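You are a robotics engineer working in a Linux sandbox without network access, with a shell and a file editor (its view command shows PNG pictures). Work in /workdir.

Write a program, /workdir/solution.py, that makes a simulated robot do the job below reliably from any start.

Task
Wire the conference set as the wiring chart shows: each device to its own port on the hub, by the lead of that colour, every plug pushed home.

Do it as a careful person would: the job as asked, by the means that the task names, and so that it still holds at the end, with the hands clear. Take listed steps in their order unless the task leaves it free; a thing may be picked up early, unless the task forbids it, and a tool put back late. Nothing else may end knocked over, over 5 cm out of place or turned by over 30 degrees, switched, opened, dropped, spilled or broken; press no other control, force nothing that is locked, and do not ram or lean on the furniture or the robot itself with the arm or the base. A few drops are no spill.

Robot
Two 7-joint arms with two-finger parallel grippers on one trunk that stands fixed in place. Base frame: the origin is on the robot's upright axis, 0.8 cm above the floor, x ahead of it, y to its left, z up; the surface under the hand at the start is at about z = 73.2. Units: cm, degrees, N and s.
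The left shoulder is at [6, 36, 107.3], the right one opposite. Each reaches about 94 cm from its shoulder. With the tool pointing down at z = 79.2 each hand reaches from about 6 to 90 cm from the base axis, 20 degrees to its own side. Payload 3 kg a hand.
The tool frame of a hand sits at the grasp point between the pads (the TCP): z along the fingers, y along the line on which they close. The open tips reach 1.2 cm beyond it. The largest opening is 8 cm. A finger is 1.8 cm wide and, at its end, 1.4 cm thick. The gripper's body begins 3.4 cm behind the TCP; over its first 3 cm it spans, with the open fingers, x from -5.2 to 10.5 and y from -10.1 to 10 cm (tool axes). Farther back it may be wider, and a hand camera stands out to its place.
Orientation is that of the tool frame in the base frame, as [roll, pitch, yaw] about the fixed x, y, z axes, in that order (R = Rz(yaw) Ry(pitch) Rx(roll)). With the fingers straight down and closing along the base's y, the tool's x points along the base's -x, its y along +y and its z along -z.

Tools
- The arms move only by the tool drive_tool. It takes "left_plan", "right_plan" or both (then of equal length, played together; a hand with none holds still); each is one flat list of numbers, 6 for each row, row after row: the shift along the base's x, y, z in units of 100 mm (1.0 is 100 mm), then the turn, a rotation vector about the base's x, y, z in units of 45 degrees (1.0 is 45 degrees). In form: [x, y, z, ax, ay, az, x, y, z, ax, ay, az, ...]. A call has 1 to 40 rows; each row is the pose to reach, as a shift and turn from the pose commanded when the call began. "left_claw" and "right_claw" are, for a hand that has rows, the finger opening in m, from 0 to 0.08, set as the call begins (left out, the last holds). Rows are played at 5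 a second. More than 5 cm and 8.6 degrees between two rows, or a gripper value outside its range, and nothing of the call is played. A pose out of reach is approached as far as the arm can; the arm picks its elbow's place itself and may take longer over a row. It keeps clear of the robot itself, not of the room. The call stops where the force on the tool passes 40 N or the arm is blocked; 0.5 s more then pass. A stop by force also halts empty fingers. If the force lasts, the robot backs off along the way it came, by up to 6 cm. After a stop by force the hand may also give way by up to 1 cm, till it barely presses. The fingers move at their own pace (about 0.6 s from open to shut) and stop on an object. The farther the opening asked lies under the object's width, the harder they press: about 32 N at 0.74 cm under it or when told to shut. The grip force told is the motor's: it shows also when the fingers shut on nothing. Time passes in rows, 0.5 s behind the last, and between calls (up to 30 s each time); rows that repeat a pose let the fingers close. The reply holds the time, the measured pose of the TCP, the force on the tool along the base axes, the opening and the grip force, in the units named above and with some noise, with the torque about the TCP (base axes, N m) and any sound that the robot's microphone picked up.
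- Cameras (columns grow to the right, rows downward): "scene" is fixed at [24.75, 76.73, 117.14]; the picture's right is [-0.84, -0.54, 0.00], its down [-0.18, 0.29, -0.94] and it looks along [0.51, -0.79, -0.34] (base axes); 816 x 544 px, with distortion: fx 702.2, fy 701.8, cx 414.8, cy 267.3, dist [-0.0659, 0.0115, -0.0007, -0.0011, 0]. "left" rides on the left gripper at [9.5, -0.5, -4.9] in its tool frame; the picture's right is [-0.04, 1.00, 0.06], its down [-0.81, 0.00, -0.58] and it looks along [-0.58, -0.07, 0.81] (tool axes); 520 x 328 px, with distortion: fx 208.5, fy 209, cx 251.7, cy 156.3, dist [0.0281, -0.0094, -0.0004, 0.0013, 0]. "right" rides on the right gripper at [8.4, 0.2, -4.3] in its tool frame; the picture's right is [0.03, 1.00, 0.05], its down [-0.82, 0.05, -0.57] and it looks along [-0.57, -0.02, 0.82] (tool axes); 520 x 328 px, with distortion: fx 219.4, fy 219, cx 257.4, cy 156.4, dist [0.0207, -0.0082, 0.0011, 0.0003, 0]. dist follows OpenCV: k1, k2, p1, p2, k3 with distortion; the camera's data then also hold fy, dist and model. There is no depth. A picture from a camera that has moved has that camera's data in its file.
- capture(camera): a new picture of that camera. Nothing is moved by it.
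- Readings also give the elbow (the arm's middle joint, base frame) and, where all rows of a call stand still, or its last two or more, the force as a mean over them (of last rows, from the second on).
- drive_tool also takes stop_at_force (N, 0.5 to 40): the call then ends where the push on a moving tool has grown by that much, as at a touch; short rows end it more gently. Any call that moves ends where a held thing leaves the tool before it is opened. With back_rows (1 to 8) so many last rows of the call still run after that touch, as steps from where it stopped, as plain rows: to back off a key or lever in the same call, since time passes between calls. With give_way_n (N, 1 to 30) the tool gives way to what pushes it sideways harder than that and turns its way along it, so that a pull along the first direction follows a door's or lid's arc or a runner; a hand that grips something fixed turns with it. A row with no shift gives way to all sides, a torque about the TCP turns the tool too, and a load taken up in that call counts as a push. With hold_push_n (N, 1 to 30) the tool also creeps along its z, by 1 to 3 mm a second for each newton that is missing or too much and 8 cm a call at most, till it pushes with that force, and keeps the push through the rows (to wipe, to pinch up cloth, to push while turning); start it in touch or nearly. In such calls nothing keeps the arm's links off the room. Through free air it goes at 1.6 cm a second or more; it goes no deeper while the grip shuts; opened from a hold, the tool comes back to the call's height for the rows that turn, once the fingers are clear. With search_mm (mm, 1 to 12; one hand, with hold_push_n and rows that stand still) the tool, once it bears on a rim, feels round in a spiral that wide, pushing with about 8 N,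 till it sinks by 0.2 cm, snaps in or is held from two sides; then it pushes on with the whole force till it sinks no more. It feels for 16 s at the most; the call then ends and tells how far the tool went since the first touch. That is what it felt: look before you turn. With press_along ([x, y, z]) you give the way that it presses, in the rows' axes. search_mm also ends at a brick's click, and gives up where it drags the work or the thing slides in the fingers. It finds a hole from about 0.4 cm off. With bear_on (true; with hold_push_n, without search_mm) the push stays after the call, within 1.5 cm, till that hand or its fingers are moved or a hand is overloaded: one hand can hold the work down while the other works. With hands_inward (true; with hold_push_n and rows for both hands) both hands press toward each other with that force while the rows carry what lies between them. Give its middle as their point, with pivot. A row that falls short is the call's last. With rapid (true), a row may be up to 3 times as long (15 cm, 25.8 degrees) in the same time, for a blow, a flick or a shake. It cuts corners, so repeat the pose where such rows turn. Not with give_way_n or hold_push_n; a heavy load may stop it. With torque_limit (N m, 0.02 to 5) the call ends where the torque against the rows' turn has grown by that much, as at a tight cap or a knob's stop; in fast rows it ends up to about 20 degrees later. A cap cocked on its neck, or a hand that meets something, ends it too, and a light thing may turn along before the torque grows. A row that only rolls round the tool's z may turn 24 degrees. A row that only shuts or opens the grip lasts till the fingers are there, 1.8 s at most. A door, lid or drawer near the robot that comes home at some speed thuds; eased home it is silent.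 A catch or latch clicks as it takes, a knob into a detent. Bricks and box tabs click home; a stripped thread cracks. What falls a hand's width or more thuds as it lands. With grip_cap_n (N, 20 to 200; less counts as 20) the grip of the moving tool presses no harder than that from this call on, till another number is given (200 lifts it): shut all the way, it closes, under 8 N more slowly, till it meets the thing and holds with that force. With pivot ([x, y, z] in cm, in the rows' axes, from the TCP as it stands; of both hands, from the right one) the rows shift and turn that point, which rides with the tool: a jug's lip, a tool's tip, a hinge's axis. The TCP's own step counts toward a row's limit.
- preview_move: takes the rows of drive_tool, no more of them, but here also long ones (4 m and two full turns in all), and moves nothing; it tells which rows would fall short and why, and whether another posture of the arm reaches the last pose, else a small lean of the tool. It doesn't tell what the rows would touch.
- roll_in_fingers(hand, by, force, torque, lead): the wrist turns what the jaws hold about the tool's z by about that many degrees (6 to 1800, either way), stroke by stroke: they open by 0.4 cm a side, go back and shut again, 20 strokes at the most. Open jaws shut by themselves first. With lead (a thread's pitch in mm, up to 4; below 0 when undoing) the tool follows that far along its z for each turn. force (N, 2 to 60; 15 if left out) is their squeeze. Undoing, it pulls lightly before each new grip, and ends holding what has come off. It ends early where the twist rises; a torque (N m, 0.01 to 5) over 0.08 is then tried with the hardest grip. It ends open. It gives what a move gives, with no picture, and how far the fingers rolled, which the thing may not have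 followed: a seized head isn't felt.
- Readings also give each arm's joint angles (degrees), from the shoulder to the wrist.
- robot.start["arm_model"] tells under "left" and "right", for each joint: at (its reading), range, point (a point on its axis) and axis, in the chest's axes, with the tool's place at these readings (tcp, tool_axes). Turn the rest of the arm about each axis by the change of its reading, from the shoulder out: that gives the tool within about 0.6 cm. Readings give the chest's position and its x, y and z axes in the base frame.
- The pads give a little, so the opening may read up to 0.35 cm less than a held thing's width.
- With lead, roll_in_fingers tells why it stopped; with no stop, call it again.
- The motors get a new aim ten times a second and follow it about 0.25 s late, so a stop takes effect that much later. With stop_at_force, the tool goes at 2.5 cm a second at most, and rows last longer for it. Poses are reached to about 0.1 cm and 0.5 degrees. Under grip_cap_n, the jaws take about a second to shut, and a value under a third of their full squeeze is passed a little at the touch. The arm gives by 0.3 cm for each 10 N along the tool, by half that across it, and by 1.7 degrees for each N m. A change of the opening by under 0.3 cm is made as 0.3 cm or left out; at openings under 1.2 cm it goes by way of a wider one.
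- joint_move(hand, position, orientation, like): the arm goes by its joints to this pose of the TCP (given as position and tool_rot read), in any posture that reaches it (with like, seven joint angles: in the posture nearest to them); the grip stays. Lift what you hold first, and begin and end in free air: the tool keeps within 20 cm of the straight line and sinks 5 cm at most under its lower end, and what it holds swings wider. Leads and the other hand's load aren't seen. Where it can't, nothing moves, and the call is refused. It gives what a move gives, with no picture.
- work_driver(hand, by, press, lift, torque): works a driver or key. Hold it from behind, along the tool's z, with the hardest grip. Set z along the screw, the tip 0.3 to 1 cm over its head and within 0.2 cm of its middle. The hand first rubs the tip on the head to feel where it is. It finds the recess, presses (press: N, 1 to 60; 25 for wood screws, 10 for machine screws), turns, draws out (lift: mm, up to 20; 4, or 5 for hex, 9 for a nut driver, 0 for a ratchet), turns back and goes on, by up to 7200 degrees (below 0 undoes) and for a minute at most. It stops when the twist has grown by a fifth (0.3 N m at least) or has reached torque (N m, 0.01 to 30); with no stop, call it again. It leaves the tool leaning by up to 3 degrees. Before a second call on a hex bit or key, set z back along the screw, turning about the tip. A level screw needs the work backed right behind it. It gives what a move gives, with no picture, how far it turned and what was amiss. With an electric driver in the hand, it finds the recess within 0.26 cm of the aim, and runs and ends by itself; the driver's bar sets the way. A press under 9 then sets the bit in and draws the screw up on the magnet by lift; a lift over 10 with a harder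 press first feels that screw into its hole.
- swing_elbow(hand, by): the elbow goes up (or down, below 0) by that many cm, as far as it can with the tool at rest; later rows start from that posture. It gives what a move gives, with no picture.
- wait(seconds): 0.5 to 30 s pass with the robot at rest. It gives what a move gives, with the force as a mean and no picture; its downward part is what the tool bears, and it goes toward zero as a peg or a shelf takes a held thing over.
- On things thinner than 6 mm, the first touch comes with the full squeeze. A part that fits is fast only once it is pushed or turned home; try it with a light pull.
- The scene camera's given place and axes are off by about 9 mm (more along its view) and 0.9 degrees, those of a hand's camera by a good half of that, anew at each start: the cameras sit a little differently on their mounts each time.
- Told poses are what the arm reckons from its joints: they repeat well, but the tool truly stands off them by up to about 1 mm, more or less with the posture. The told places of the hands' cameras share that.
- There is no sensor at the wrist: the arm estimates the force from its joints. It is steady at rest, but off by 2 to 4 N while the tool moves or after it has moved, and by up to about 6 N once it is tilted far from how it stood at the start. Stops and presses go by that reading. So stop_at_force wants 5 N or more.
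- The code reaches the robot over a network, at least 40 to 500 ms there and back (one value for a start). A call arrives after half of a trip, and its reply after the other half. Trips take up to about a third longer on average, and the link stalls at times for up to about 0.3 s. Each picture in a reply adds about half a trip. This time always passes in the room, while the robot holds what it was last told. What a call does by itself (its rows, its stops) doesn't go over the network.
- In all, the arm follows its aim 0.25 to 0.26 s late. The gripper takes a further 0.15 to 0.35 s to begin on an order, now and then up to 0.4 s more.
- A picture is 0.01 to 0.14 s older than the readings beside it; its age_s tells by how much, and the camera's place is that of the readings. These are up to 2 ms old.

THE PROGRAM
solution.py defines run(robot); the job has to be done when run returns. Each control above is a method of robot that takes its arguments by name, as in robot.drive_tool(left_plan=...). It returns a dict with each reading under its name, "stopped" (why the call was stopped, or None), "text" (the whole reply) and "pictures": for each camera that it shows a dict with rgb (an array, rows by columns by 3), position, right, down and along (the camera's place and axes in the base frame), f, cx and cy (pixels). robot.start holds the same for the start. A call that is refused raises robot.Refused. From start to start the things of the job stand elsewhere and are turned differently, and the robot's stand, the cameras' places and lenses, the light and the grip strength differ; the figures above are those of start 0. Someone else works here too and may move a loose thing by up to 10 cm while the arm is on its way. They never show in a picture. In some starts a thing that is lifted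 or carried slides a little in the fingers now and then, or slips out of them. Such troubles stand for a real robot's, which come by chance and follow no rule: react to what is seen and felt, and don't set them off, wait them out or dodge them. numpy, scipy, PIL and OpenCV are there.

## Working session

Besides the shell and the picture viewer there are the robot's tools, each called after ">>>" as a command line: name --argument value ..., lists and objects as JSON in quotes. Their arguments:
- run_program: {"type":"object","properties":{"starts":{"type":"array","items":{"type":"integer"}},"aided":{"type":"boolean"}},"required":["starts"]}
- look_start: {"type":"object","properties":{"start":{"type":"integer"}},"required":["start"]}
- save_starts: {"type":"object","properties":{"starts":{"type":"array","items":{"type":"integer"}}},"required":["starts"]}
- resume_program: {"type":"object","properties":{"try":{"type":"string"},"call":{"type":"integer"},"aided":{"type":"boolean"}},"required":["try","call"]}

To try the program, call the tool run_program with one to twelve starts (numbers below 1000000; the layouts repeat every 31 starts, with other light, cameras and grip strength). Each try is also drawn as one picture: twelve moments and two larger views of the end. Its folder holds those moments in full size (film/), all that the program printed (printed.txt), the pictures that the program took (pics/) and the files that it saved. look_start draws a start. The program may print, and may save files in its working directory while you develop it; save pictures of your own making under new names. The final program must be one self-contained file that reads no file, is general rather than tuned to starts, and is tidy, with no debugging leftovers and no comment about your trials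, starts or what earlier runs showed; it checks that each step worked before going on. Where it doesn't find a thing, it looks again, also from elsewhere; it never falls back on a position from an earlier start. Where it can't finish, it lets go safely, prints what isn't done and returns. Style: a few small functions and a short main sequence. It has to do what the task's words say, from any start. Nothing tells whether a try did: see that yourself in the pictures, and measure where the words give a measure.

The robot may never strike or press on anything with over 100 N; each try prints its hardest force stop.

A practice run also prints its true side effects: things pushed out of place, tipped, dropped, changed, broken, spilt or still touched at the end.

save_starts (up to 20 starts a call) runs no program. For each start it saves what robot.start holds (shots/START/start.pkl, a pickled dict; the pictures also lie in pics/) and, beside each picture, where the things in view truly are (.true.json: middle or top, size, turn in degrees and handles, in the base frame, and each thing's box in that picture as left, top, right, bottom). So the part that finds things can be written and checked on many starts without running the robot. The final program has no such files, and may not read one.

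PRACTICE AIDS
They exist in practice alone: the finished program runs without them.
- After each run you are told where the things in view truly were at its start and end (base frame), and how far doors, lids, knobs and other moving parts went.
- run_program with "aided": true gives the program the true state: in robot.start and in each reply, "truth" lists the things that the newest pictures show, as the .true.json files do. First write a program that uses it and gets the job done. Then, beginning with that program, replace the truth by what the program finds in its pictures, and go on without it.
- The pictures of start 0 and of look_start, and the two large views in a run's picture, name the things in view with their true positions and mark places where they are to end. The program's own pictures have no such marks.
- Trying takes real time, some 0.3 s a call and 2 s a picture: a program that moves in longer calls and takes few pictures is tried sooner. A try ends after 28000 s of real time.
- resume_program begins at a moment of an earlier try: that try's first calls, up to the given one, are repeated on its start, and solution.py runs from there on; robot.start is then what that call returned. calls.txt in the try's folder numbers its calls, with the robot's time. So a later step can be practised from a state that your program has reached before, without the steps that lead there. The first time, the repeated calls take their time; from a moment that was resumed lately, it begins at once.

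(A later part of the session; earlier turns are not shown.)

```bash
cd /workdir && wc -l src/*.py && cat build.sh && cat src/a_geometry.py src/e_hands.py
```

```text
  109 src/a_geometry.py
  115 src/b_camera.py
  102 src/c_ports.py
  170 src/d_leads.py
  163 src/e_hands.py
  104 src/f_setup.py
  194 src/g_plugs.py
   56 src/h_insert.py
  136 src/i_main.py
   65 src/z_dev.py
 1214 total
#!/bin/bash
cd /workdir; cat src/[a-m]_*.py > sol.py
if [ "$1" = final ]; then grep -v '^ *note(' sol.py > solution.py; else cat sol.py src/z_dev.py $1 > solution.py; fi
python3 -m py_compile solution.py
"""Wire the conference set: each device to its port on the hub, by the lead of that colour.

Units are cm, degrees and N. A pose is a 4 x 4 matrix in the base frame, with x ahead and z up:
  hand  at the TCP, x pointing away from its camera, the fingers along -z
  plug  in the middle of its body, x toward its metal tip
  box   at the foot of its front face, x into the box
  desk  on the table's front edge, x toward the boxes
"""
import itertools
from collections import namedtuple
from contextlib import suppress

import cv2
import numpy as np
from numpy.linalg import inv, norm
from scipy.optimize import least_squares
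from scipy.spatial.transform import Rotation

# ---------------------------------------------------------------- the set

Lead = namedtuple("Lead", "label device width height tip hole")
LEADS = {  # the wiring chart, and the size of each lead's plugs and sockets
    "black": Lead("POWER", "power", 1.2, 1.2, 1.0, (0.64, 0.64)),
    "yellow": Lead("NETWORK", "network", 1.5, 1.3, 1.3, (1.3, 0.9)),
    "blue": Lead("SPEAKER", "speaker", 1.7, 1.1, 0.9, (1.3, 0.55)),
    "red": Lead("CAMERA", "camera", 1.7, 1.1, 0.9, (1.3, 0.55)),
}
Box = namedtuple("Box", "width height shade ports")
BOXES = {  # shade: brightness of the case against a socket's plate; ports: offset to the left
    "hub": Box(23, 6.6, 0.3, {"black": 8.1, "yellow": 2.7, "blue": -2.7, "red": -8.1}),
    "network": Box(10, 6.2, 0.7, {"yellow": 0}),
    "power": Box(9, 6.2, 1.15, {"black": 0}),
    "speaker": Box(12, 6.0, 0.45, {"blue": 0}),
    "camera": Box(9, 6.0, 0.3, {"red": 0}),
}
BOX_DEPTH = 11.0
RAIL = 36.5  # from the table's front edge, at the most
PORT_HEIGHT = 3.4
PLATE = (2.55, 1.95)
BODY = 3.0  # length of a plug's body
SPAN = 35.0  # between the plugs of a lead that is being dragged

SIDES = {"left": 1, "right": -1}
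UP = np.array([0.0, 0.0, 1.0])


class Setback(Exception):
    """A step did not work as planned."""


def own_side(colour):
    """1 if this lead belongs on the left of the hub, -1 if on the right."""
    return np.sign(BOXES["hub"].ports[colour])


# ---------------------------------------------------------------- geometry

def pose(point, yaw=0.0, pitch=0.0, roll=0.0):
    """A positive pitch raises the x axis."""
    matrix = np.eye(4)
    matrix[:3, :3] = Rotation.from_euler("ZYX", [yaw, -pitch, roll], degrees=True).as_matrix()
    matrix[:3, 3] = point
    return matrix


def shift(x=0.0, y=0.0, z=0.0):
    matrix = np.eye(4)
    matrix[:3, 3] = x, y, z
    return matrix


def origin(frame):
    return frame[:3, 3]


def place(frame, points):
    return np.asarray(points) @ frame[:3, :3].T + frame[:3, 3]


def within(points, frame, xs, ys, zs=(-np.inf, np.inf)):
    local, (low, high) = place(inv(frame), points), np.transpose([xs, ys, zs])
    return ((local > low) & (local < high)).all(-1)


def bearing(vector):
    return np.degrees(np.arctan2(vector[1], vector[0]))


def heading(frame):
    return bearing(frame[:3, 0])


def lattice(xs, ys, zs):
    """All points with these coordinates; axes of a single value are dropped."""
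    return np.stack(np.meshgrid(xs, ys, zs, indexing="ij"), -1).astype(float).squeeze()


def corners(xs, ys, zs):
    return lattice(xs, ys, zs).reshape(-1, 3)


def steps(low, high, step):
    return np.arange(low, high + step / 2, step)


def disc(radius):
    return cv2.getStructuringElement(cv2.MORPH_ELLIPSE, (2 * round(radius) + 1,) * 2)



# ---------------------------------------------------------------- hands

LEAN = 14.0  # of the fingers toward a plug's tip: it lengthens the reach and keeps the hand off the boxes
STIFFNESS = 65.0  # of an arm across the fingers, N/cm


class Rig:
    """The robot, its newest readings and what is known of the table."""

    def __init__(self, robot):
        self.robot, self.reply = robot, robot.start
        self.hands = [Hand(self, name) for name in SIDES]
        self.desk, self.boxes, self.survey = shift(52, 10, 74), {}, None
        self.plugged, self.doubted, self.patience = {}, set(), 12

    def hand_for(self, *frames):
        """The hand that reaches all these poses more easily, if any does."""
        hand = max(self.hands, key=lambda hand: min(map(hand.spare_reach, frames)))
        return hand if min(map(hand.spare_reach, frames)) > 0 else None

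    def on_desk(self, frame):
        return place(inv(self.desk), origin(frame))

    def seat(self, colour, name):
        """The pose of a plug that is home in this box."""
        return self.boxes[name] @ shift(-BODY / 2, BOXES[name].ports[colour], PORT_HEIGHT)

    def solids(self):
        """Boxes and seated plugs, each as a frame with its extent in x, y and z."""
        found = [(self.seat(*port), (-2.6, 1.6), (-1, 1), (-0.7, 0.7)) for port in self.plugged]
        for name, frame in self.boxes.items():
            half = BOXES[name].width / 2 + 0.2
            found.append((frame, (-0.2, BOX_DEPTH), (-half, half), (0, BOXES[name].height + 0.2)))
            if name == "camera":
                found.append((frame, (3.3, 9), (-4, 4), (0, 15)))
        return found

    def has_room(self, frame, gap):
        """Whether a hand can come down to this pose without touching a box or a seated plug."""
        fingers = [corners((-1.2, 0, 1.2), np.array([0.5, 1, -0.5, -1]) * (gap / 2 + thick), z)
                   for thick, z in ((1.8, (-0.5, 0.5)), (2.7, (1.5, 2.5)))]
        body = corners((-2.3, 0, 2.3), np.linspace(-10.6, 10.6, 15), (3.4, 6))
        front = corners(5.4, (-3, 0, 3), (5, 8))
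        camera = corners((-12.5, -10.5, -8.5), (-2.5, 0, 2.5), (3.3, 4.6, 6))
        points = place(frame, np.concatenate([*fingers, body, front, camera]))
        return not any(within(points, *solid).any() for solid in self.solids())


class Hand:
    def __init__(self, rig, name):
        self.rig, self.name, self.side = rig, name, SIDES[name]
        self.resting, self.snapped, self.taken_at = False, False, None
        self.shoulder = np.array([6, 36 * self.side, 107.3])
        self.mount = self.told_mount = inv(self.pose) @ told_pose(rig.reply["pictures"][name])

    def reading(self, key):
        return np.array(self.rig.reply[f"{self.name}_{key}"])

    @property
    def pose(self):
        roll, pitch, yaw = self.reading("tool_rot")
        return pose(self.reading("position"), yaw, -pitch, roll) @ np.diag([-1, 1, -1, 1])

    @property
    def gap(self):
        return float(self.reading("finger_gap"))

    def coordinates(self, frame):
        """x, y, z, yaw, pitch and roll, with the yaw wound to the range of the wrist."""
        yaw, pitch, roll = Rotation.from_matrix(frame[:3, :3]).as_euler("ZYX", degrees=True)
        middle = self.easy_yaw(frame)
        return np.r_[origin(frame), middle + (yaw - middle + 180) % 360 - 180, -pitch, roll]

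    def easy_yaw(self, frame):
        return bearing(origin(frame) - self.shoulder) - 48 * self.side

    def spare_reach(self, frame):
        """How far the arm is from its limits at this pose; below zero it is out of reach."""
        arm = origin(frame) + 20.7 * frame[:3, 2] - self.shoulder
        along = arm @ frame[:3, 2]
        twist = abs(self.coordinates(frame)[3] - self.easy_yaw(frame))
        return min(71.3 - np.hypot(along, np.sqrt(arm @ arm - along ** 2) - 8.8), (165 - twist) / 2)

    def look(self):
        picture = self.rig.robot.capture(camera=self.name)["pictures"][self.name]
        return View(picture, told_pose(picture) @ inv(self.told_mount), self.mount, self.gap)

    def drive(self, rows, gap=None, guard=None, **orders):
        """Play rows of shifts and turns; tells whether a force or an obstacle stopped them."""
        orders[f"{self.name}_plan"] = (np.array(rows) / (10, 10, 10, 45, 45, 45)).ravel().tolist()
        if gap is not None:
            orders[f"{self.name}_claw"] = gap / 100
        if guard is not None:
            orders["stop_at_force"] = float(guard)
        try:
            self.rig.reply = self.rig.robot.drive_tool(**orders)
        except self.rig.robot.Refused as refusal:
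            raise Setback(f"a move was refused: {refusal}") from None
        self.snapped |= any(line.startswith("heard") and "snap" in line for line in self.rig.reply["text"].split("\n"))
        return self.rig.reply["stopped"] is not None

    def set_gap(self, gap):
        self.drive(np.zeros((2, 6)), gap)

    def nudge(self, vector, pace, guard=None):
        """Shift the aim, whatever the hand is pressing on; `pace` is the length of a row."""
        shares = np.linspace(0, 1, int(norm(vector) / pace) + 2)[1:]
        return self.drive(np.outer(shares, np.r_[vector, 0, 0, 0]), guard=guard)

    def load(self, way):
        return -self.reading("wrist_force") @ way

    def press(self, way, limit, travel):
        """Push on in short steps, yielding to side loads, until a snap, this load or this travel."""
        start = origin(self.pose)
        for _ in range(40):
            load = self.load(way)
            if self.snapped or load > limit or (origin(self.pose) - start) @ way > travel:
                return
            aside = (self.reading("wrist_force") + load * way) * (0.6 if load > 7 else 0)
            if self.nudge((np.clip(limit - load, 8, 24) * way + aside) / STIFFNESS, 0.09):
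                return

    def unload(self, way):
        for _ in range(2):
            self.nudge(-max(0, self.load(way)) / STIFFNESS * way, 0.2)

    def path(self, frames, pace):
        """Short steps on straight lines from the present pose through these."""
        path = []
        for a, b in itertools.pairwise(map(self.coordinates, (self.pose, *frames))):
            count = int(max(norm((b - a)[:3]) / pace, norm((b - a)[3:]) / 7.5)) + 1
            path += [pose(point[:3], *point[3:]) for point in np.linspace(a, b, count + 1)[1:]]
        return path

    def move(self, *frames, pace=4.0, gap=None, guard=None):
        self.resting, path = False, self.path(frames, pace)
        for first in range(0, len(path), 22):
            start = self.pose
            rows = [np.r_[origin(frame) - origin(start),
                          Rotation.from_matrix(frame[:3, :3] @ start[:3, :3].T).as_rotvec(degrees=True)]
                    for frame in path[first:first + 22]]
            if self.drive(rows + rows[-1:], gap, guard):
                raise Setback(f"the {self.name} hand met something")
        if norm(origin(self.pose) - origin(frames[-1])) > 1.5:
            raise Setback(f"the {self.name} hand fell short")

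    def aloft(self, frame):
        return shift(z=max(0, origin(self.rig.desk)[2] + 18 - origin(frame)[2])) @ frame

    def travel(self, frame, gap=None):
        """Send the other hand aside and go to this pose over the top of everything."""
        for other in self.rig.hands:
            if other is not self:
                other.rest()
        self.move(self.aloft(self.pose), self.aloft(frame), frame, gap=gap)

    def rest(self):
        if not self.resting:
            self.move(self.aloft(self.pose), shift(63, 49 * self.side, origin(self.rig.desk)[2] + 26))
            self.resting = True
```

```bash
cd /workdir && cat src/f_setup.py src/g_plugs.py
```

```text
# ---------------------------------------------------------------- getting to know the table

def calibrate(hand):
    """Look about from several poses and fit the camera's mount; returns the corrected views."""
    stations = [shift(0, 8 + 18 * hand.side) @ pose(point, *angles) for point, angles in (
        ((58, 8, 93), (-35, 5, 0)), ((60, 8, 93), (0, 0, -25)), ((62, 0, 93), (0, -22, 0)),
        ((60, -8, 93), (0, 0, 25)), ((58, -8, 93), (35, 5, 0)), ((60, 0, 91), (0, 28, 0)),
        ((56, 0, 85), (0, 5, 0)))]
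    hand.travel(stations[0], gap=3)
    views = []
    for station in stations:
        hand.move(station)
        views.append(hand.look())
    hand.mount = fit_mount(views)
    return [View(view.picture, view.hand, hand.mount, view.gap) for view in views]


def locate_box(rig, name, along, doubt):
    """Find the box that stands about `along` to the left of the desk's middle."""
    for aside in (0, 5, -5, 10, -10):
        stations = [rig.desk @ pose((x, along + aside + y, z), 0, LEAN) for x, y, z in ((10, 2, 10), (12.5, -2, 8))]
        hand, views = rig.hand_for(*stations), []
        if hand is None:
            continue
        hand.travel(stations[0], gap=8)
        for station in stations:
            hand.move(station)
            views.append(hand.look())
        guess = rig.desk @ shift(22, along + aside)
        guess, score = search_box(views, name, guess, (-7, 5), (-doubt, doubt), 0.5, 32)
        frame, match = refine_box(views, name, guess, [colour for colour in BOXES[name].ports
                                                       if (colour, name) not in rig.plugged])
        note("box", name, frame, score, match)
        if score > 0.5 and match > 0.88:
            rig.boxes[name] = frame
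            return
    raise Setback(f"the {name} box was not found")


def locate_everything(rig):
    left, right = (calibrate(hand) for hand in rig.hands)
    desk = find_desk(left[1:4] + right[1:4], rig.desk)
    hub, _ = search_box([left[0], left[6], right[4], right[6]], "hub", desk @ shift(22), (-7, 5), (-32, 32), 2, 16)
    desk = find_desk(left[1:4] + right[1:4], desk @ shift(0, *place(inv(desk), origin(hub))[1:]))
    rig.desk = desk
    locate_box(rig, "hub", 0, 14)
    rig.desk = desk @ shift(0, *place(inv(desk), origin(rig.boxes["hub"]))[1:])
    for name, along in (("speaker", -20), ("camera", -34), ("power", 34), ("network", 20)):
        locate_box(rig, name, along, 7)
    rig.desk[2, 3] = np.median([origin(frame)[2] for frame in rig.boxes.values()])


def back_box(rig, name):
    """Slide a box against the rail behind it, so that it stands firm when a plug is pushed in."""
    x, y, _ = rig.on_desk(rig.boxes[name] @ shift(2))
    gap, ahead = min(8, BOXES[name].width - 4.5), rig.desk[:3, 0]
    askew = (gap / 2 + 1.5) * abs(rig.boxes[name][:3, 1] @ ahead)
    start = rig.desk @ pose((x - 4.4 - askew, y, 4.4), 0, LEAN + 3)
    hand = max(rig.hands, key=lambda hand: hand.spare_reach(start))
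    hand.travel(start, gap=gap)
    hand.snapped = False
    hand.press(ahead, 26 if name == "hub" else 17, RAIL - BOX_DEPTH - rig.on_desk(start)[0])
    note("push", name, rig.on_desk(hand.pose)[0] + 1.15, hand.reading("wrist_force"))
    hand.nudge(-2 * ahead, 1)
    locate_box(rig, name, y, 4)


def look_down(rig, places):
    views = []
    for x, y in places if rig.hands[1].resting else places[::-1]:
        for station in (rig.desk @ pose((x - back, y, 22), 0, back - 10) for back in (0, 5, 10)):
            if hand := rig.hand_for(station):
                hand.travel(station, gap=8)
                views.append(hand.look())
                break
    return views


def is_seated(rig, views, colour, name):
    seat = rig.seat(colour, name)
    near = sorted(views, key=lambda view: norm(origin(view.camera) - origin(seat)))[:2]
    fits = [fit_plug(view, colour, seat, (0.5, 0.3, 0.05, 3, 1, 1), 0.5) for view in near]
    note("seated", colour, name, *[v for plug, match in fits for v in (origin(inv(seat) @ plug)[:2], match)])
    return max(match for _, match in fits) > 0.3


def survey(rig):
    """Map the leads, unless none was touched since; looks from more places if a plug is missing."""
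    if rig.survey:
        return rig.survey
    views = []
    for places in ([(10, 33), (10, 11), (10, -11), (10, -33)], [(22, 50), (3, 22), (3, 0), (3, -22), (22, -50)]):
        views += look_down(rig, places)
        rig.plugged = {port: home for port, home in rig.plugged.items() if is_seated(rig, views, *port)}
        found = Survey(views, rig.desk, rig.solids())
        due = {colour: 2 - sum(colour in port for port in rig.plugged) for colour in LEADS}
        found.loose = {colour: found.plugs(colour)[:count] if count else [] for colour, count in due.items()}
        note("loose", *[f"{c[:3]} {rig.on_desk(p)[:2].round().astype(int)} {heading(inv(rig.desk) @ p):.0f}" for c in found.loose for p in found.loose[c]])
        if all(len(plugs) == due[colour] for colour, plugs in found.loose.items()):
            break
    rig.survey = found
    return found



# ---------------------------------------------------------------- taking and moving leads

CABLE_GRIP, FIRM_GRIP, HIGH_GRIP = 1.3, 1.45, 1.95  # heights of the TCP over the table
LIFT = 5.0
LANE = 10.5  # from the table's edge: here a low hand can turn without meeting a box

Grip = namedtuple("Grip", "height frame gap plug")


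def raised(frame, by):
    return shift(z=by) @ frame


def plug_grip(rig, colour, plug, height=FIRM_GRIP):
    table = origin(rig.desk)[2]
    frame = pose((*place(plug, (-0.2, 0, 0))[:2], table + height), heading(plug), LEAN)
    lying = pose((*origin(plug)[:2], table + LEADS[colour].height / 2), heading(plug))
    return Grip(height, frame, LEADS[colour].width + 1.1, lying)


def body_grips(rig, colour, plug):
    """The grip on the plug's body if there is room for it; a high one if a cable lies alongside."""
    chart, half = survey(rig), LEADS[colour].width / 2
    on_top = within(chart.points, plug, (-1.2, 1.2), (0.2 - half, half - 0.2)) & chart.others(colour)
    beside = within(chart.points, plug, (-1.2, 1.3), (-half - 2, half + 2)) & (chart.others(colour) | chart.masks[colour])
    beside &= ~within(chart.points, plug, (-2, 2), (-half - 0.5, half + 0.5)) | chart.others(colour, plug)
    grip = plug_grip(rig, colour, plug, FIRM_GRIP if area(beside) < 0.25 else HIGH_GRIP)
    return [grip] if area(on_top) < 0.2 and rig.has_room(grip.frame, grip.gap) else []


def cable_grips(rig, colour, plug):
    """Ways to pinch the plug's cable, the nearest to the plug first."""
    chart = survey(rig)
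    cable, others = chart.points[chart.masks[colour]], chart.points[chart.others(colour, plug)]
    for port in rig.plugged:
        cable = cable[(norm(cable - origin(rig.seat(*port)), axis=1) > 10) | (colour not in port)]
    for point in sorted(cable[::7], key=lambda point: norm(point - place(plug, (-3, 0, 0)))):
        piece = cable[norm(cable - point, axis=1) < 1.3]
        _, spread, axes = np.linalg.svd(piece - piece.mean(0), full_matrices=False)
        if len(piece) < 20 or spread[1] > 0.35 * spread[0] or norm(piece.mean(0) - origin(plug)) < 3.8:
            continue
        spot = (*piece.mean(0)[:2], origin(rig.desk)[2] + CABLE_GRIP)
        along = (bearing(axes[0]) + 90) % 180 - 90
        for skew, yaw in itertools.product((0, 15, -15, 30, -30, 45, -45), (along, along + 180)):
            frame, gap = pose(spot, yaw + skew, 8), 1.5 + 2.4 * np.tan(np.radians(abs(skew)))
            crowded = within(others, frame, (-1.1, 1.4), (-gap / 2 - 1.6, gap / 2 + 1.6)).sum() > 3
            if not crowded and abs(heading(frame)) < 125 and rig.has_room(frame, gap):
                yield Grip(CABLE_GRIP, frame, gap, frame @ inv(pose(spot, yaw, 8)) @ plug_grip(rig, colour, plug).plug)


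def take(rig, hand, colour, grip):
    """Grip a plug or its cable and lift it; returns the plug's pose in the hand.

    A cable is barely lifted, since a plug that dangles from it turns over.
    """
    rig.survey, lead, on_cable = None, LEADS[colour], grip.height == CABLE_GRIP
    hand.travel(raised(grip.frame, 6.5) @ pose((0, 0, 0), 0, -6), gap=grip.gap)
    if not on_cable:
        seen, match = fit_plug(hand.look(), colour, grip.plug, ON_TABLE, 0.5)
        note("hover", colour, seen, match, hand.name, grip.height)
        if match < 0.25:
            raise Setback(f"the {colour} plug is no longer where it was")
        grip = plug_grip(rig, colour, seen, grip.height)
    hand.move(raised(grip.frame, 4))
    hand.move(raised(grip.frame, 0.6), pace=0.5, guard=10)
    hand.nudge(-(1.1 if on_cable else 0.6) * UP, 0.1, guard=6)
    hand.set_gap(0)
    hand.taken_at = raised(grip.frame, origin(hand.pose)[2] - origin(grip.frame)[2])
    note("grip", hand.gap, rig.on_desk(hand.pose), hand.reading("wrist_force"))
    on_edge = lead.height - 0.2 < hand.gap < min(lead.height + 0.15, lead.width - 0.16)
    if not on_edge and not -0.3 < hand.gap - (0.45 if on_cable else lead.width) < 0.12:
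        raise Setback(f"the {colour} lead was not gripped as planned")
    hand.move(raised(grip.frame, 1.5 if on_cable else LIFT), pace=1.2)
    if on_edge and lead.height < lead.width:
        tip_over(rig, hand)
        raise Setback(f"the {colour} plug lay on its edge")
    return inv(hand.taken_at) @ grip.plug @ pose((0, 0, 0), 0, -2)


def in_lane(rig, frame):
    return shift(*rig.desk[:3, 0] * min(0, LANE - rig.on_desk(frame)[0])) @ frame


def tip_over(rig, hand):
    hand.move(in_lane(rig, hand.pose), raised(in_lane(rig, hand.pose), 0.5) @ pose((0, 0, 0), 0, -LEAN, 48), pace=1.5)
    let_go(hand)


def carry(rig, hand, goal):
    """Bring what the hand holds to this pose, by way of the lane if a box is in between."""
    start = in_lane(rig, hand.pose)
    for route in ([goal], [start, goal], [start, in_lane(rig, goal), goal]):
        if all(rig.has_room(frame, 4) for frame in hand.path(route, 1)):
            break
    hand.move(*route, pace=1.5)


def let_go(hand):
    hand.set_gap(min(8, hand.gap + 1.2))
    hand.taken_at = None
    hand.move(raised(hand.pose, 3), pace=1)
    hand.move(hand.aloft(hand.pose))


def lay_down(rig, hand, frame):
    carry(rig, hand, raised(frame, np.clip(origin(hand.pose)[2] - origin(frame)[2], 1.5, LIFT)))
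    hand.nudge(origin(frame) + 0.25 * UP - origin(hand.pose), 0.4, guard=8)
    let_go(hand)


def clutter(room, spot, margin):
    """How far other leads reach into the margin round a plug that lies at this pose on the desk."""
    footprint = np.r_[corners((-1, 1), steps(-3, 3, 1.5), 0), corners((-4, -2.5, 2.5), 0, 0)]
    return np.maximum(0, 1 - look_up(room, place(spot, footprint)) / margin).sum()


def free_spots(rig, colour, plug):
    """Poses nearby in which the plug would lie clear of the other leads, the best first."""
    chart, local = survey(rig), inv(rig.desk) @ plug
    room, options = distances(chart.others(colour, plug)), []
    ends = [rig.seat(*port) for port in rig.plugged if colour in port]
    ends += [other for other in chart.loose[colour] if other is not plug]
    for point in corners(steps(4.5, 13.5, 1.5), origin(local)[1] + steps(-15, 15, 1.5), origin(local)[2]):
        way = norm(point - origin(local))
        stretch = sum(norm(point - rig.on_desk(end)) - (SPAN - 3) for end in ends)
        for turn in (0, 25, -25, 50, -50, 80, -80, 120, -120)[int(way < 2.5):] if stretch < 3 else ():
            spot = pose(point, heading(local) + turn)
            cost = 0.1 * (way + abs(point[0] - 8) + abs(stretch)) + 0.015 * (abs(turn) + max(90, abs(heading(spot))))
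            options.append((cost + clutter(room, spot, 2.2), spot))
    return [rig.desk @ spot for _, spot in sorted(options, key=lambda option: option[0])]


def fetch(rig, colour, plug, takers):
    """Move a plug, by its body or else its cable, to where one of these hands can grip it firmly."""
    spots, grips = free_spots(rig, colour, plug), itertools.chain(body_grips(rig, colour, plug), cable_grips(rig, colour, plug))
    for grip in itertools.islice((grip for grip in grips if rig.hand_for(grip.frame)), 6):
        for spot in spots:
            release, later = spot @ inv(grip.plug) @ grip.frame, plug_grip(rig, colour, spot).frame
            hand = rig.hand_for(grip.frame, release)
            if (hand and any(taker.spare_reach(later) > 6 for taker in takers)
                    and rig.has_room(release, 3) and rig.has_room(shift(1.5) @ later, 4)):
                note("fetch", colour, inv(rig.desk) @ plug, "to", inv(rig.desk) @ spot, hand.name, grip.height, origin(inv(grip.frame) @ grip.plug)[:2].round())
                take(rig, hand, colour, grip)
                lay_down(rig, hand, release)
                return
    raise Setback(f"the {colour} lead cannot be taken where it lies")


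def berths(rig, colour, cost):
    """Poses for a plug with its lead stretched out behind it, the cheapest first."""
    room, options = distances(survey(rig).others(colour, *survey(rig).loose[colour])), []
    yaws = np.r_[steps(-110, -70, 10), steps(70, 110, 10)]
    for x, y, yaw in corners(steps(5, 13, 2), steps(-52, 52, 2), yaws):
        spot = pose((x, y, LEADS[colour].height / 2), yaw)
        tail = spot @ shift(-SPAN) @ np.diag([-1, -1, 1, 1])
        if 6.9 < origin(tail)[0] < 18 and abs(origin(tail)[1]) < 52:
            options.append((cost(origin(spot), origin(tail)) + clutter(room, spot, 2.2) + 0.5 * clutter(room, tail, 4), spot))
    return [rig.desk @ spot for _, spot in sorted(options, key=lambda option: option[0])]


def hoist_route(start, release):
    """Up until the lead hangs free, then down on an arc round the place where its far plug lands."""
    def on_arc(angle):
        return pose(origin(release), heading(release)) @ pose(
            ((SPAN + 2) * (np.cos(angle) - 1), 0, (SPAN + 2) * np.sin(angle)), 0, LEAN)

    top = raised(on_arc(1.5), 9)
    halfway = pose((*(origin(start) + origin(top))[:2] / 2, origin(top)[2] - 5), heading(start), LEAN)
    return [raised(start, 14), halfway, top, *map(on_arc, np.linspace(1.5, 0.14, 7))]


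def hoist(rig, colour, cost):
    """Lift a loose lead off the table by one plug and lay it out straight where the cost is least."""
    plugs = survey(rig).loose[colour]
    if not plugs:
        raise Setback(f"no {colour} plug is in sight")
    holds = [(hand, grip) for plug in plugs for grip in body_grips(rig, colour, plug)
             for hand in rig.hands if hand.spare_reach(grip.frame) > 0]
    for spot in berths(rig, colour, cost) if holds else ():
        for hand, grip in sorted(holds, key=lambda hold: (hold[1].height, -hold[1].plug[:3, 0] @ spot[:3, 0])):
            release = spot @ inv(grip.plug) @ grip.frame
            if hand.spare_reach(release) < 1 or not rig.has_room(release, 3):
                continue
            route = hoist_route(grip.frame, release)
            if all(hand.spare_reach(frame) > 0 for frame in route):
                note("hoist", colour, inv(rig.desk) @ grip.plug, "to", inv(rig.desk) @ spot, hand.name, grip.height)
                take(rig, hand, colour, grip)
                hand.move(*route[:3], pace=2)
                hand.move(*route[3:], pace=1.5)
                lay_down(rig, hand, release)
                return
    fetch(rig, colour, min(plugs, key=lambda plug: rig.on_desk(plug)[0]), rig.hands)
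```

```bash
cd /workdir && cat src/h_insert.py src/i_main.py src/z_dev.py; cat lg.sh ed.py
```

```text
# ---------------------------------------------------------------- plugging in

def sight_port(rig, hand, colour, name):
    """Measure the port once more, looking past the side of the fingers."""
    slack = own_side(colour) * (1 if name == "hub" else -1)
    for back, aside, rise in ((3, 6.8, 3), (4, 9, 4), (3, -6.5, 3.5)):
        carry(rig, hand, rig.seat(colour, name) @ pose((-back, slack * aside, rise), 0, LEAN + 2))
        frame, match = refine_box([hand.look()], name, rig.boxes[name], [colour])
        note("port", name, frame, match)
        if match > 0.8 and norm(origin(frame) - origin(rig.boxes[name])) < 0.6:
            rig.boxes[name] = frame
            return
    rig.doubted.add(name)
    raise Setback(f"the {name} box is not where it was")


def push_home(hand, home, ahead, tip):
    """Feel for the socket and push until the plug snaps in; `home` is where the TCP will then be."""
    def left_to_go():
        return (home - origin(hand.pose)) @ ahead

    hand.press(ahead, 13, left_to_go() + 0.5)
    note("press", left_to_go(), hand.reading("wrist_force"), hand.snapped)
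    if not hand.snapped and left_to_go() > tip - 0.3:
        hand.drive(np.zeros((5, 6)), hold_push_n=22, search_mm=4, press_along=ahead.tolist())
        note("search", origin(hand.pose) - home, hand.snapped)
    if left_to_go() < tip - 0.3:
        hand.press(ahead, 34, left_to_go() + 0.5)
    if not hand.snapped and -0.3 < left_to_go() < 0.5:
        hand.nudge(0.4 * ahead, 0.5)
        note("shove")
    note("home", origin(hand.pose) - home, hand.load(ahead), hand.snapped)
    hand.unload(ahead)


def plug_in(rig, hand, colour, name, plug):
    held, tip = take(rig, hand, colour, plug_grip(rig, colour, plug)), LEADS[colour].tip
    sight_port(rig, hand, colour, name)
    seat, hand.snapped = rig.seat(colour, name), False
    hand.move(raised(seat @ shift(-3) @ inv(held), 2), seat @ shift(-tip - 1.2) @ inv(held), pace=1.2)
    hand.move(seat @ shift(-tip - 0.3) @ inv(held), pace=0.3)
    for _ in range(3):
        push_home(hand, origin(seat @ inv(held)), seat[:3, 0], tip)
        if hand.snapped:
            break
        stuck = hand.nudge(-(tip + 0.7) * seat[:3, 0], 0.15, guard=10) or hand.nudge(-0.7 * UP, 0.1, guard=6)
        note("stuck", stuck)
        if not stuck:
            hand.move(raised(hand.pose, 2.5) @ shift(-1.5), pace=1)
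            raise Setback(f"the {colour} plug missed its socket in the {name} box")
        hand.set_gap(hand.gap + 0.6)
        hand.set_gap(0)
    rig.plugged[colour, name] = hand.snapped
    let_go(hand)

# ---------------------------------------------------------------- the job

def recover(rig):
    """Put back what a hand still holds, lift the hands, and forget what may have changed."""
    rig.survey = None
    for hand in rig.hands:
        if hand.taken_at is not None:
            if hand.gap > 0.15 and rig.on_desk(hand.pose)[2] > 3.2:
                with suppress(Setback):
                    lay_down(rig, hand, hand.taken_at)
            with suppress(Setback):
                let_go(hand)


def repeat(rig, step, *details, tries=5):
    """Call a step until it reports that its work is done; tells whether it came to that."""
    for _ in range(tries):
        try:
            while rig.doubted:
                name = rig.doubted.pop()
                locate_box(rig, name, rig.on_desk(rig.boxes[name])[1], 8)
                back_box(rig, name)
            if step(rig, *details):
                return True
        except Setback as setback:
            print(f"setback: {setback}")
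            note("SETBACK", setback)
            rig.patience -= 1
            if not rig.patience:
                raise
            recover(rig)
    return False


def is_loose(rig, colour):
    return not any(colour in port for port in rig.plugged)


def outward(colour, y):
    """How far this place on the desk is from the lead's port on the hub, toward its device."""
    return own_side(colour) * (y - BOXES["hub"].ports[colour])


def clear_side(rig, colour):
    """Take other loose leads off this lead's side of the table, sparing those that are wired soon."""
    chart, side = survey(rig), outward(colour, GRID[..., 1]) > -6
    waiting = [other for other in LEADS if other != colour and is_loose(rig, other)]
    for other in waiting:
        if area(chart.masks[other] & side) > 0.35 * area(chart.masks[other]):
            nuisance = 0.6 * side
            for weight, third in zip((1, 0.1), [third for third in waiting if third != other]):
                nuisance += weight * np.maximum(0, 1 - distances(chart.masks[third]) / 6)
            hoist(rig, other, lambda head, tail: look_up(nuisance, np.linspace(head, tail, 35)).sum() + 0.01 * abs(head[1]))
            return False
    return True


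def port_hands(rig, colour, name):
    """The hands that reach this port, the better one first."""
    home = rig.seat(colour, name) @ pose((0, 0, 1), 0, LEAN + 2)
    hands = sorted(rig.hands, key=lambda hand: -hand.spare_reach(home))
    return hands if hands[1].spare_reach(home) > 1 else hands[:1]


def serving_hand(rig, colour, name, plug):
    """A hand that can take this plug firmly and bring it to the port, if any can."""
    firm = [grip for grip in body_grips(rig, colour, plug) if grip.height == FIRM_GRIP]
    return next((hand for hand in port_hands(rig, colour, name) for grip in firm if hand.spare_reach(grip.frame) > 0), None)


def free_ends(rig, colour):
    """The lead's loose plugs, in their order from the hub toward the device."""
    return sorted(survey(rig).loose[colour], key=lambda plug: outward(colour, rig.on_desk(plug)[1]))


def lay_out(rig, colour):
    """Stretch a loose lead out in front of its two ports, with both plugs free to be taken."""
    ends = free_ends(rig, colour)
    if len(ends) == 2:
        x, y, _ = rig.on_desk(ends[1])
        free = all(serving_hand(rig, colour, *pair) for pair in zip(("hub", LEADS[colour].device), ends))
        if free and x < 11.8 and 25 < outward(colour, y) < 46:
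            return True
    hoist(rig, colour, lambda head, tail: 0.25 * (abs(head[0] - 7) + abs(tail[0] - 9)) + 0.12 * (
        abs(outward(colour, head[1]) - SPAN) + abs(outward(colour, tail[1]))))
    return False


def connect(rig, colour, name):
    """Plug one end of a lead in, or else lay it where a hand that serves the port can take it."""
    if (colour, name) in rig.plugged:
        return True
    if not free_ends(rig, colour):
        raise Setback(f"no loose {colour} plug is in sight")
    plug = free_ends(rig, colour)[0 if name == "hub" else -1]
    if hand := serving_hand(rig, colour, name, plug):
        plug_in(rig, hand, colour, name, plug)
        return True
    fetch(rig, colour, plug, port_hands(rig, colour, name))
    return False


def wire(rig, colour):
    if is_loose(rig, colour):
        repeat(rig, clear_side, colour)
        repeat(rig, lay_out, colour)
    if repeat(rig, connect, colour, "hub"):
        repeat(rig, connect, colour, LEADS[colour].device)


def report(rig):
    for name, box in BOXES.items():
        for colour in box.ports:
            if not rig.plugged.get((colour, name)):
                state = "pushed home in" if (colour, name) in rig.plugged else "plugged into"
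                print(f"not done: the {colour} lead is not {state} the {name} box")


def run(robot):
    rig = Rig(robot)
    try:
        locate_everything(rig)
        for name in ("power", "network", "hub", "speaker", "camera"):
            back_box(rig, name)
        for _ in range(2):
            for colour in LEADS:
                wire(rig, colour)
            survey(rig)
    except Setback as setback:
        print(f"given up: {setback}")
        recover(rig)
    for hand in rig.hands:
        with suppress(Setback):
            hand.rest()
    report(rig)

# ======== dev
import pickle as _pk, time as _time, traceback as _tb
np.set_printoptions(precision=2,suppress=True,linewidth=200)
DEV={'log':open('log.txt','w') if __name__!='sol' else None,'truth':{}, 'plugs':[], 'views':[], 'rig':None,'n':0,'t0':_time.time()}
def _fmt(a):
    if isinstance(a,np.ndarray) and a.shape==(4,4):
        e=Rotation.from_matrix(a[:3,:3]).as_euler('ZYX',degrees=True)*[1,-1,1]
        return '<%.2f %.2f %.2f|%.1f %.1f %.1f>'%(*origin(a),*e)
    if isinstance(a,(float,np.floating)): return '%.2f'%a
    return str(a)
def note(*a):
    a=list(a); rig=DEV['rig']
    if a[0] in('box','port'):
        T=a[2]; a[2]=inv(rig.desk)@T
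        if a[1] in DEV['truth']: a+=['ERR',inv(DEV['truth'][a[1]])@T]
    if a[0] in('hover','held'):
        T=a[2]; a[2]=inv(rig.desk)@T if a[0]=='hover' else ''
        P=[pose(t['centre'],t['yaw']+90)@shift((1-LEADS[a[1]].tip)/2) for t in DEV['plugs'] if a[1] in t['name']]
        if P: a+=['ERR',min((inv(G)@T for G in P),key=lambda E:norm(origin(E)))]
    print('%4.0f #%d'%(rig.reply['time'],len(DEV['views'])),*map(_fmt,a),file=DEV['log'],flush=True)
_look=Hand.look
def look(self):
    r=self.rig.robot.capture(camera=self.name); picture=r['pictures'][self.name]
    DEV['plugs']=[t for t in r.get('truth',[]) if 'plug' in t['name']]
    for t in r.get('truth',[]):
        for n in BOXES:
            if n in t['name'] and 'yaw' in t: DEV['truth'][n]=pose((*t['centre'][:2],t['foot_top_z'][0]),t['yaw']+90)@shift(-5.5)
    v=View(picture, told_pose(picture) @ inv(self.told_mount), self.mount, self.gap)
    DEV['views'].append((self.name,picture,v.hand,self.mount,v.gap,r.get('truth'))); return v
Hand.look=look
_ri=Rig.__init__
def ri(self,robot): _ri(self,robot); DEV['rig']=self
Rig.__init__=ri
_dr=Hand.drive
def dr(self,rows,gap=None,guard=None,**k):
    r=_dr(self,rows,gap,guard,**k); t=self.rig.reply['text']
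    h=[l for l in t.split('\n') if 'heard' in l and 'snap' not in l]
    J=self.reading('joint angles'); w=abs(J[0])>100
    if w!=DEV.get(self.name,False): note('WOUND',self.name,w,J.round(),self.pose)
    DEV[self.name]=w
    h+=[l[l.find('('):] for l in t.split('\n') if 'out of reach' in l]
    if h or (r and guard is None and not k) or (r and 'leave' in str(self.rig.reply['stopped'])): note('EVENT',h,self.rig.reply['stopped'],inv(self.rig.desk)@self.pose)
    return r
Hand.drive=dr
_si=Survey.__init__
def si(self,views,desk,solids):
    _si(self,views,desk,solids); DEV['n']+=1
    im=np.zeros(GRID.shape,np.uint8)
    for k,v in enumerate(views):
        rgb=v.sample(v.rgb,self.points); m=self.source==k
        im[m]=np.clip(rgb*170/np.median(rgb[m&~self.hidden].max(1)),0,255)[m][:,::-1] if (m&~self.hidden).any() else 0
    im[self.hidden]=90
    for c,m in self.masks.items(): im[m]={'red':(0,0,255),'black':(0,0,0),'yellow':(0,255,255),'blue':(255,60,0)}[c]
    cv2.imwrite('map%02d.png'%DEV['n'],im[::-1,::-1]); note('map',DEV['n'])
    DEV.setdefault('maps',[]).append((len(DEV['views']),len(views),desk.copy(),dict(DEV['rig'].boxes),set(DEV['rig'].plugged)))
Survey.__init__=si
def dev_run(f):
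    def run(robot):
        try: f(robot)
        except BaseException: print(_tb.format_exc()[-400:])
        finally:
            _pk.dump((DEV['views'],DEV.get('maps')),open('views.pkl','wb'))
    return run
if 'run' in globals(): run=dev_run(run)
#!/bin/bash
# lg.sh run [from] [to]
awk -v a=${2:-0} -v b=${3:-99999} '$1>=a && $1<=b' runs/$1/log.txt | grep -v seated | sed -E 's/ -?0\.[01] -?0\.[01]>/>/g; s/  +/ /g; s/\[ /[/g' | grep -Ev "${SKIP:-XXXX}" | cut -c1-${W:-170}
def sub(f,a,b):
    s=open('src/'+f).read(); assert s.count(a)==1,(f,a,s.count(a)); open('src/'+f,'w').write(s.replace(a,b))
def between(f,a,b,new):
    s=open('src/'+f).read(); i=s.index(a); j=s.index(b,i) if b else len(s); open('src/'+f,'w').write(s[:i]+new+s[j:])
```

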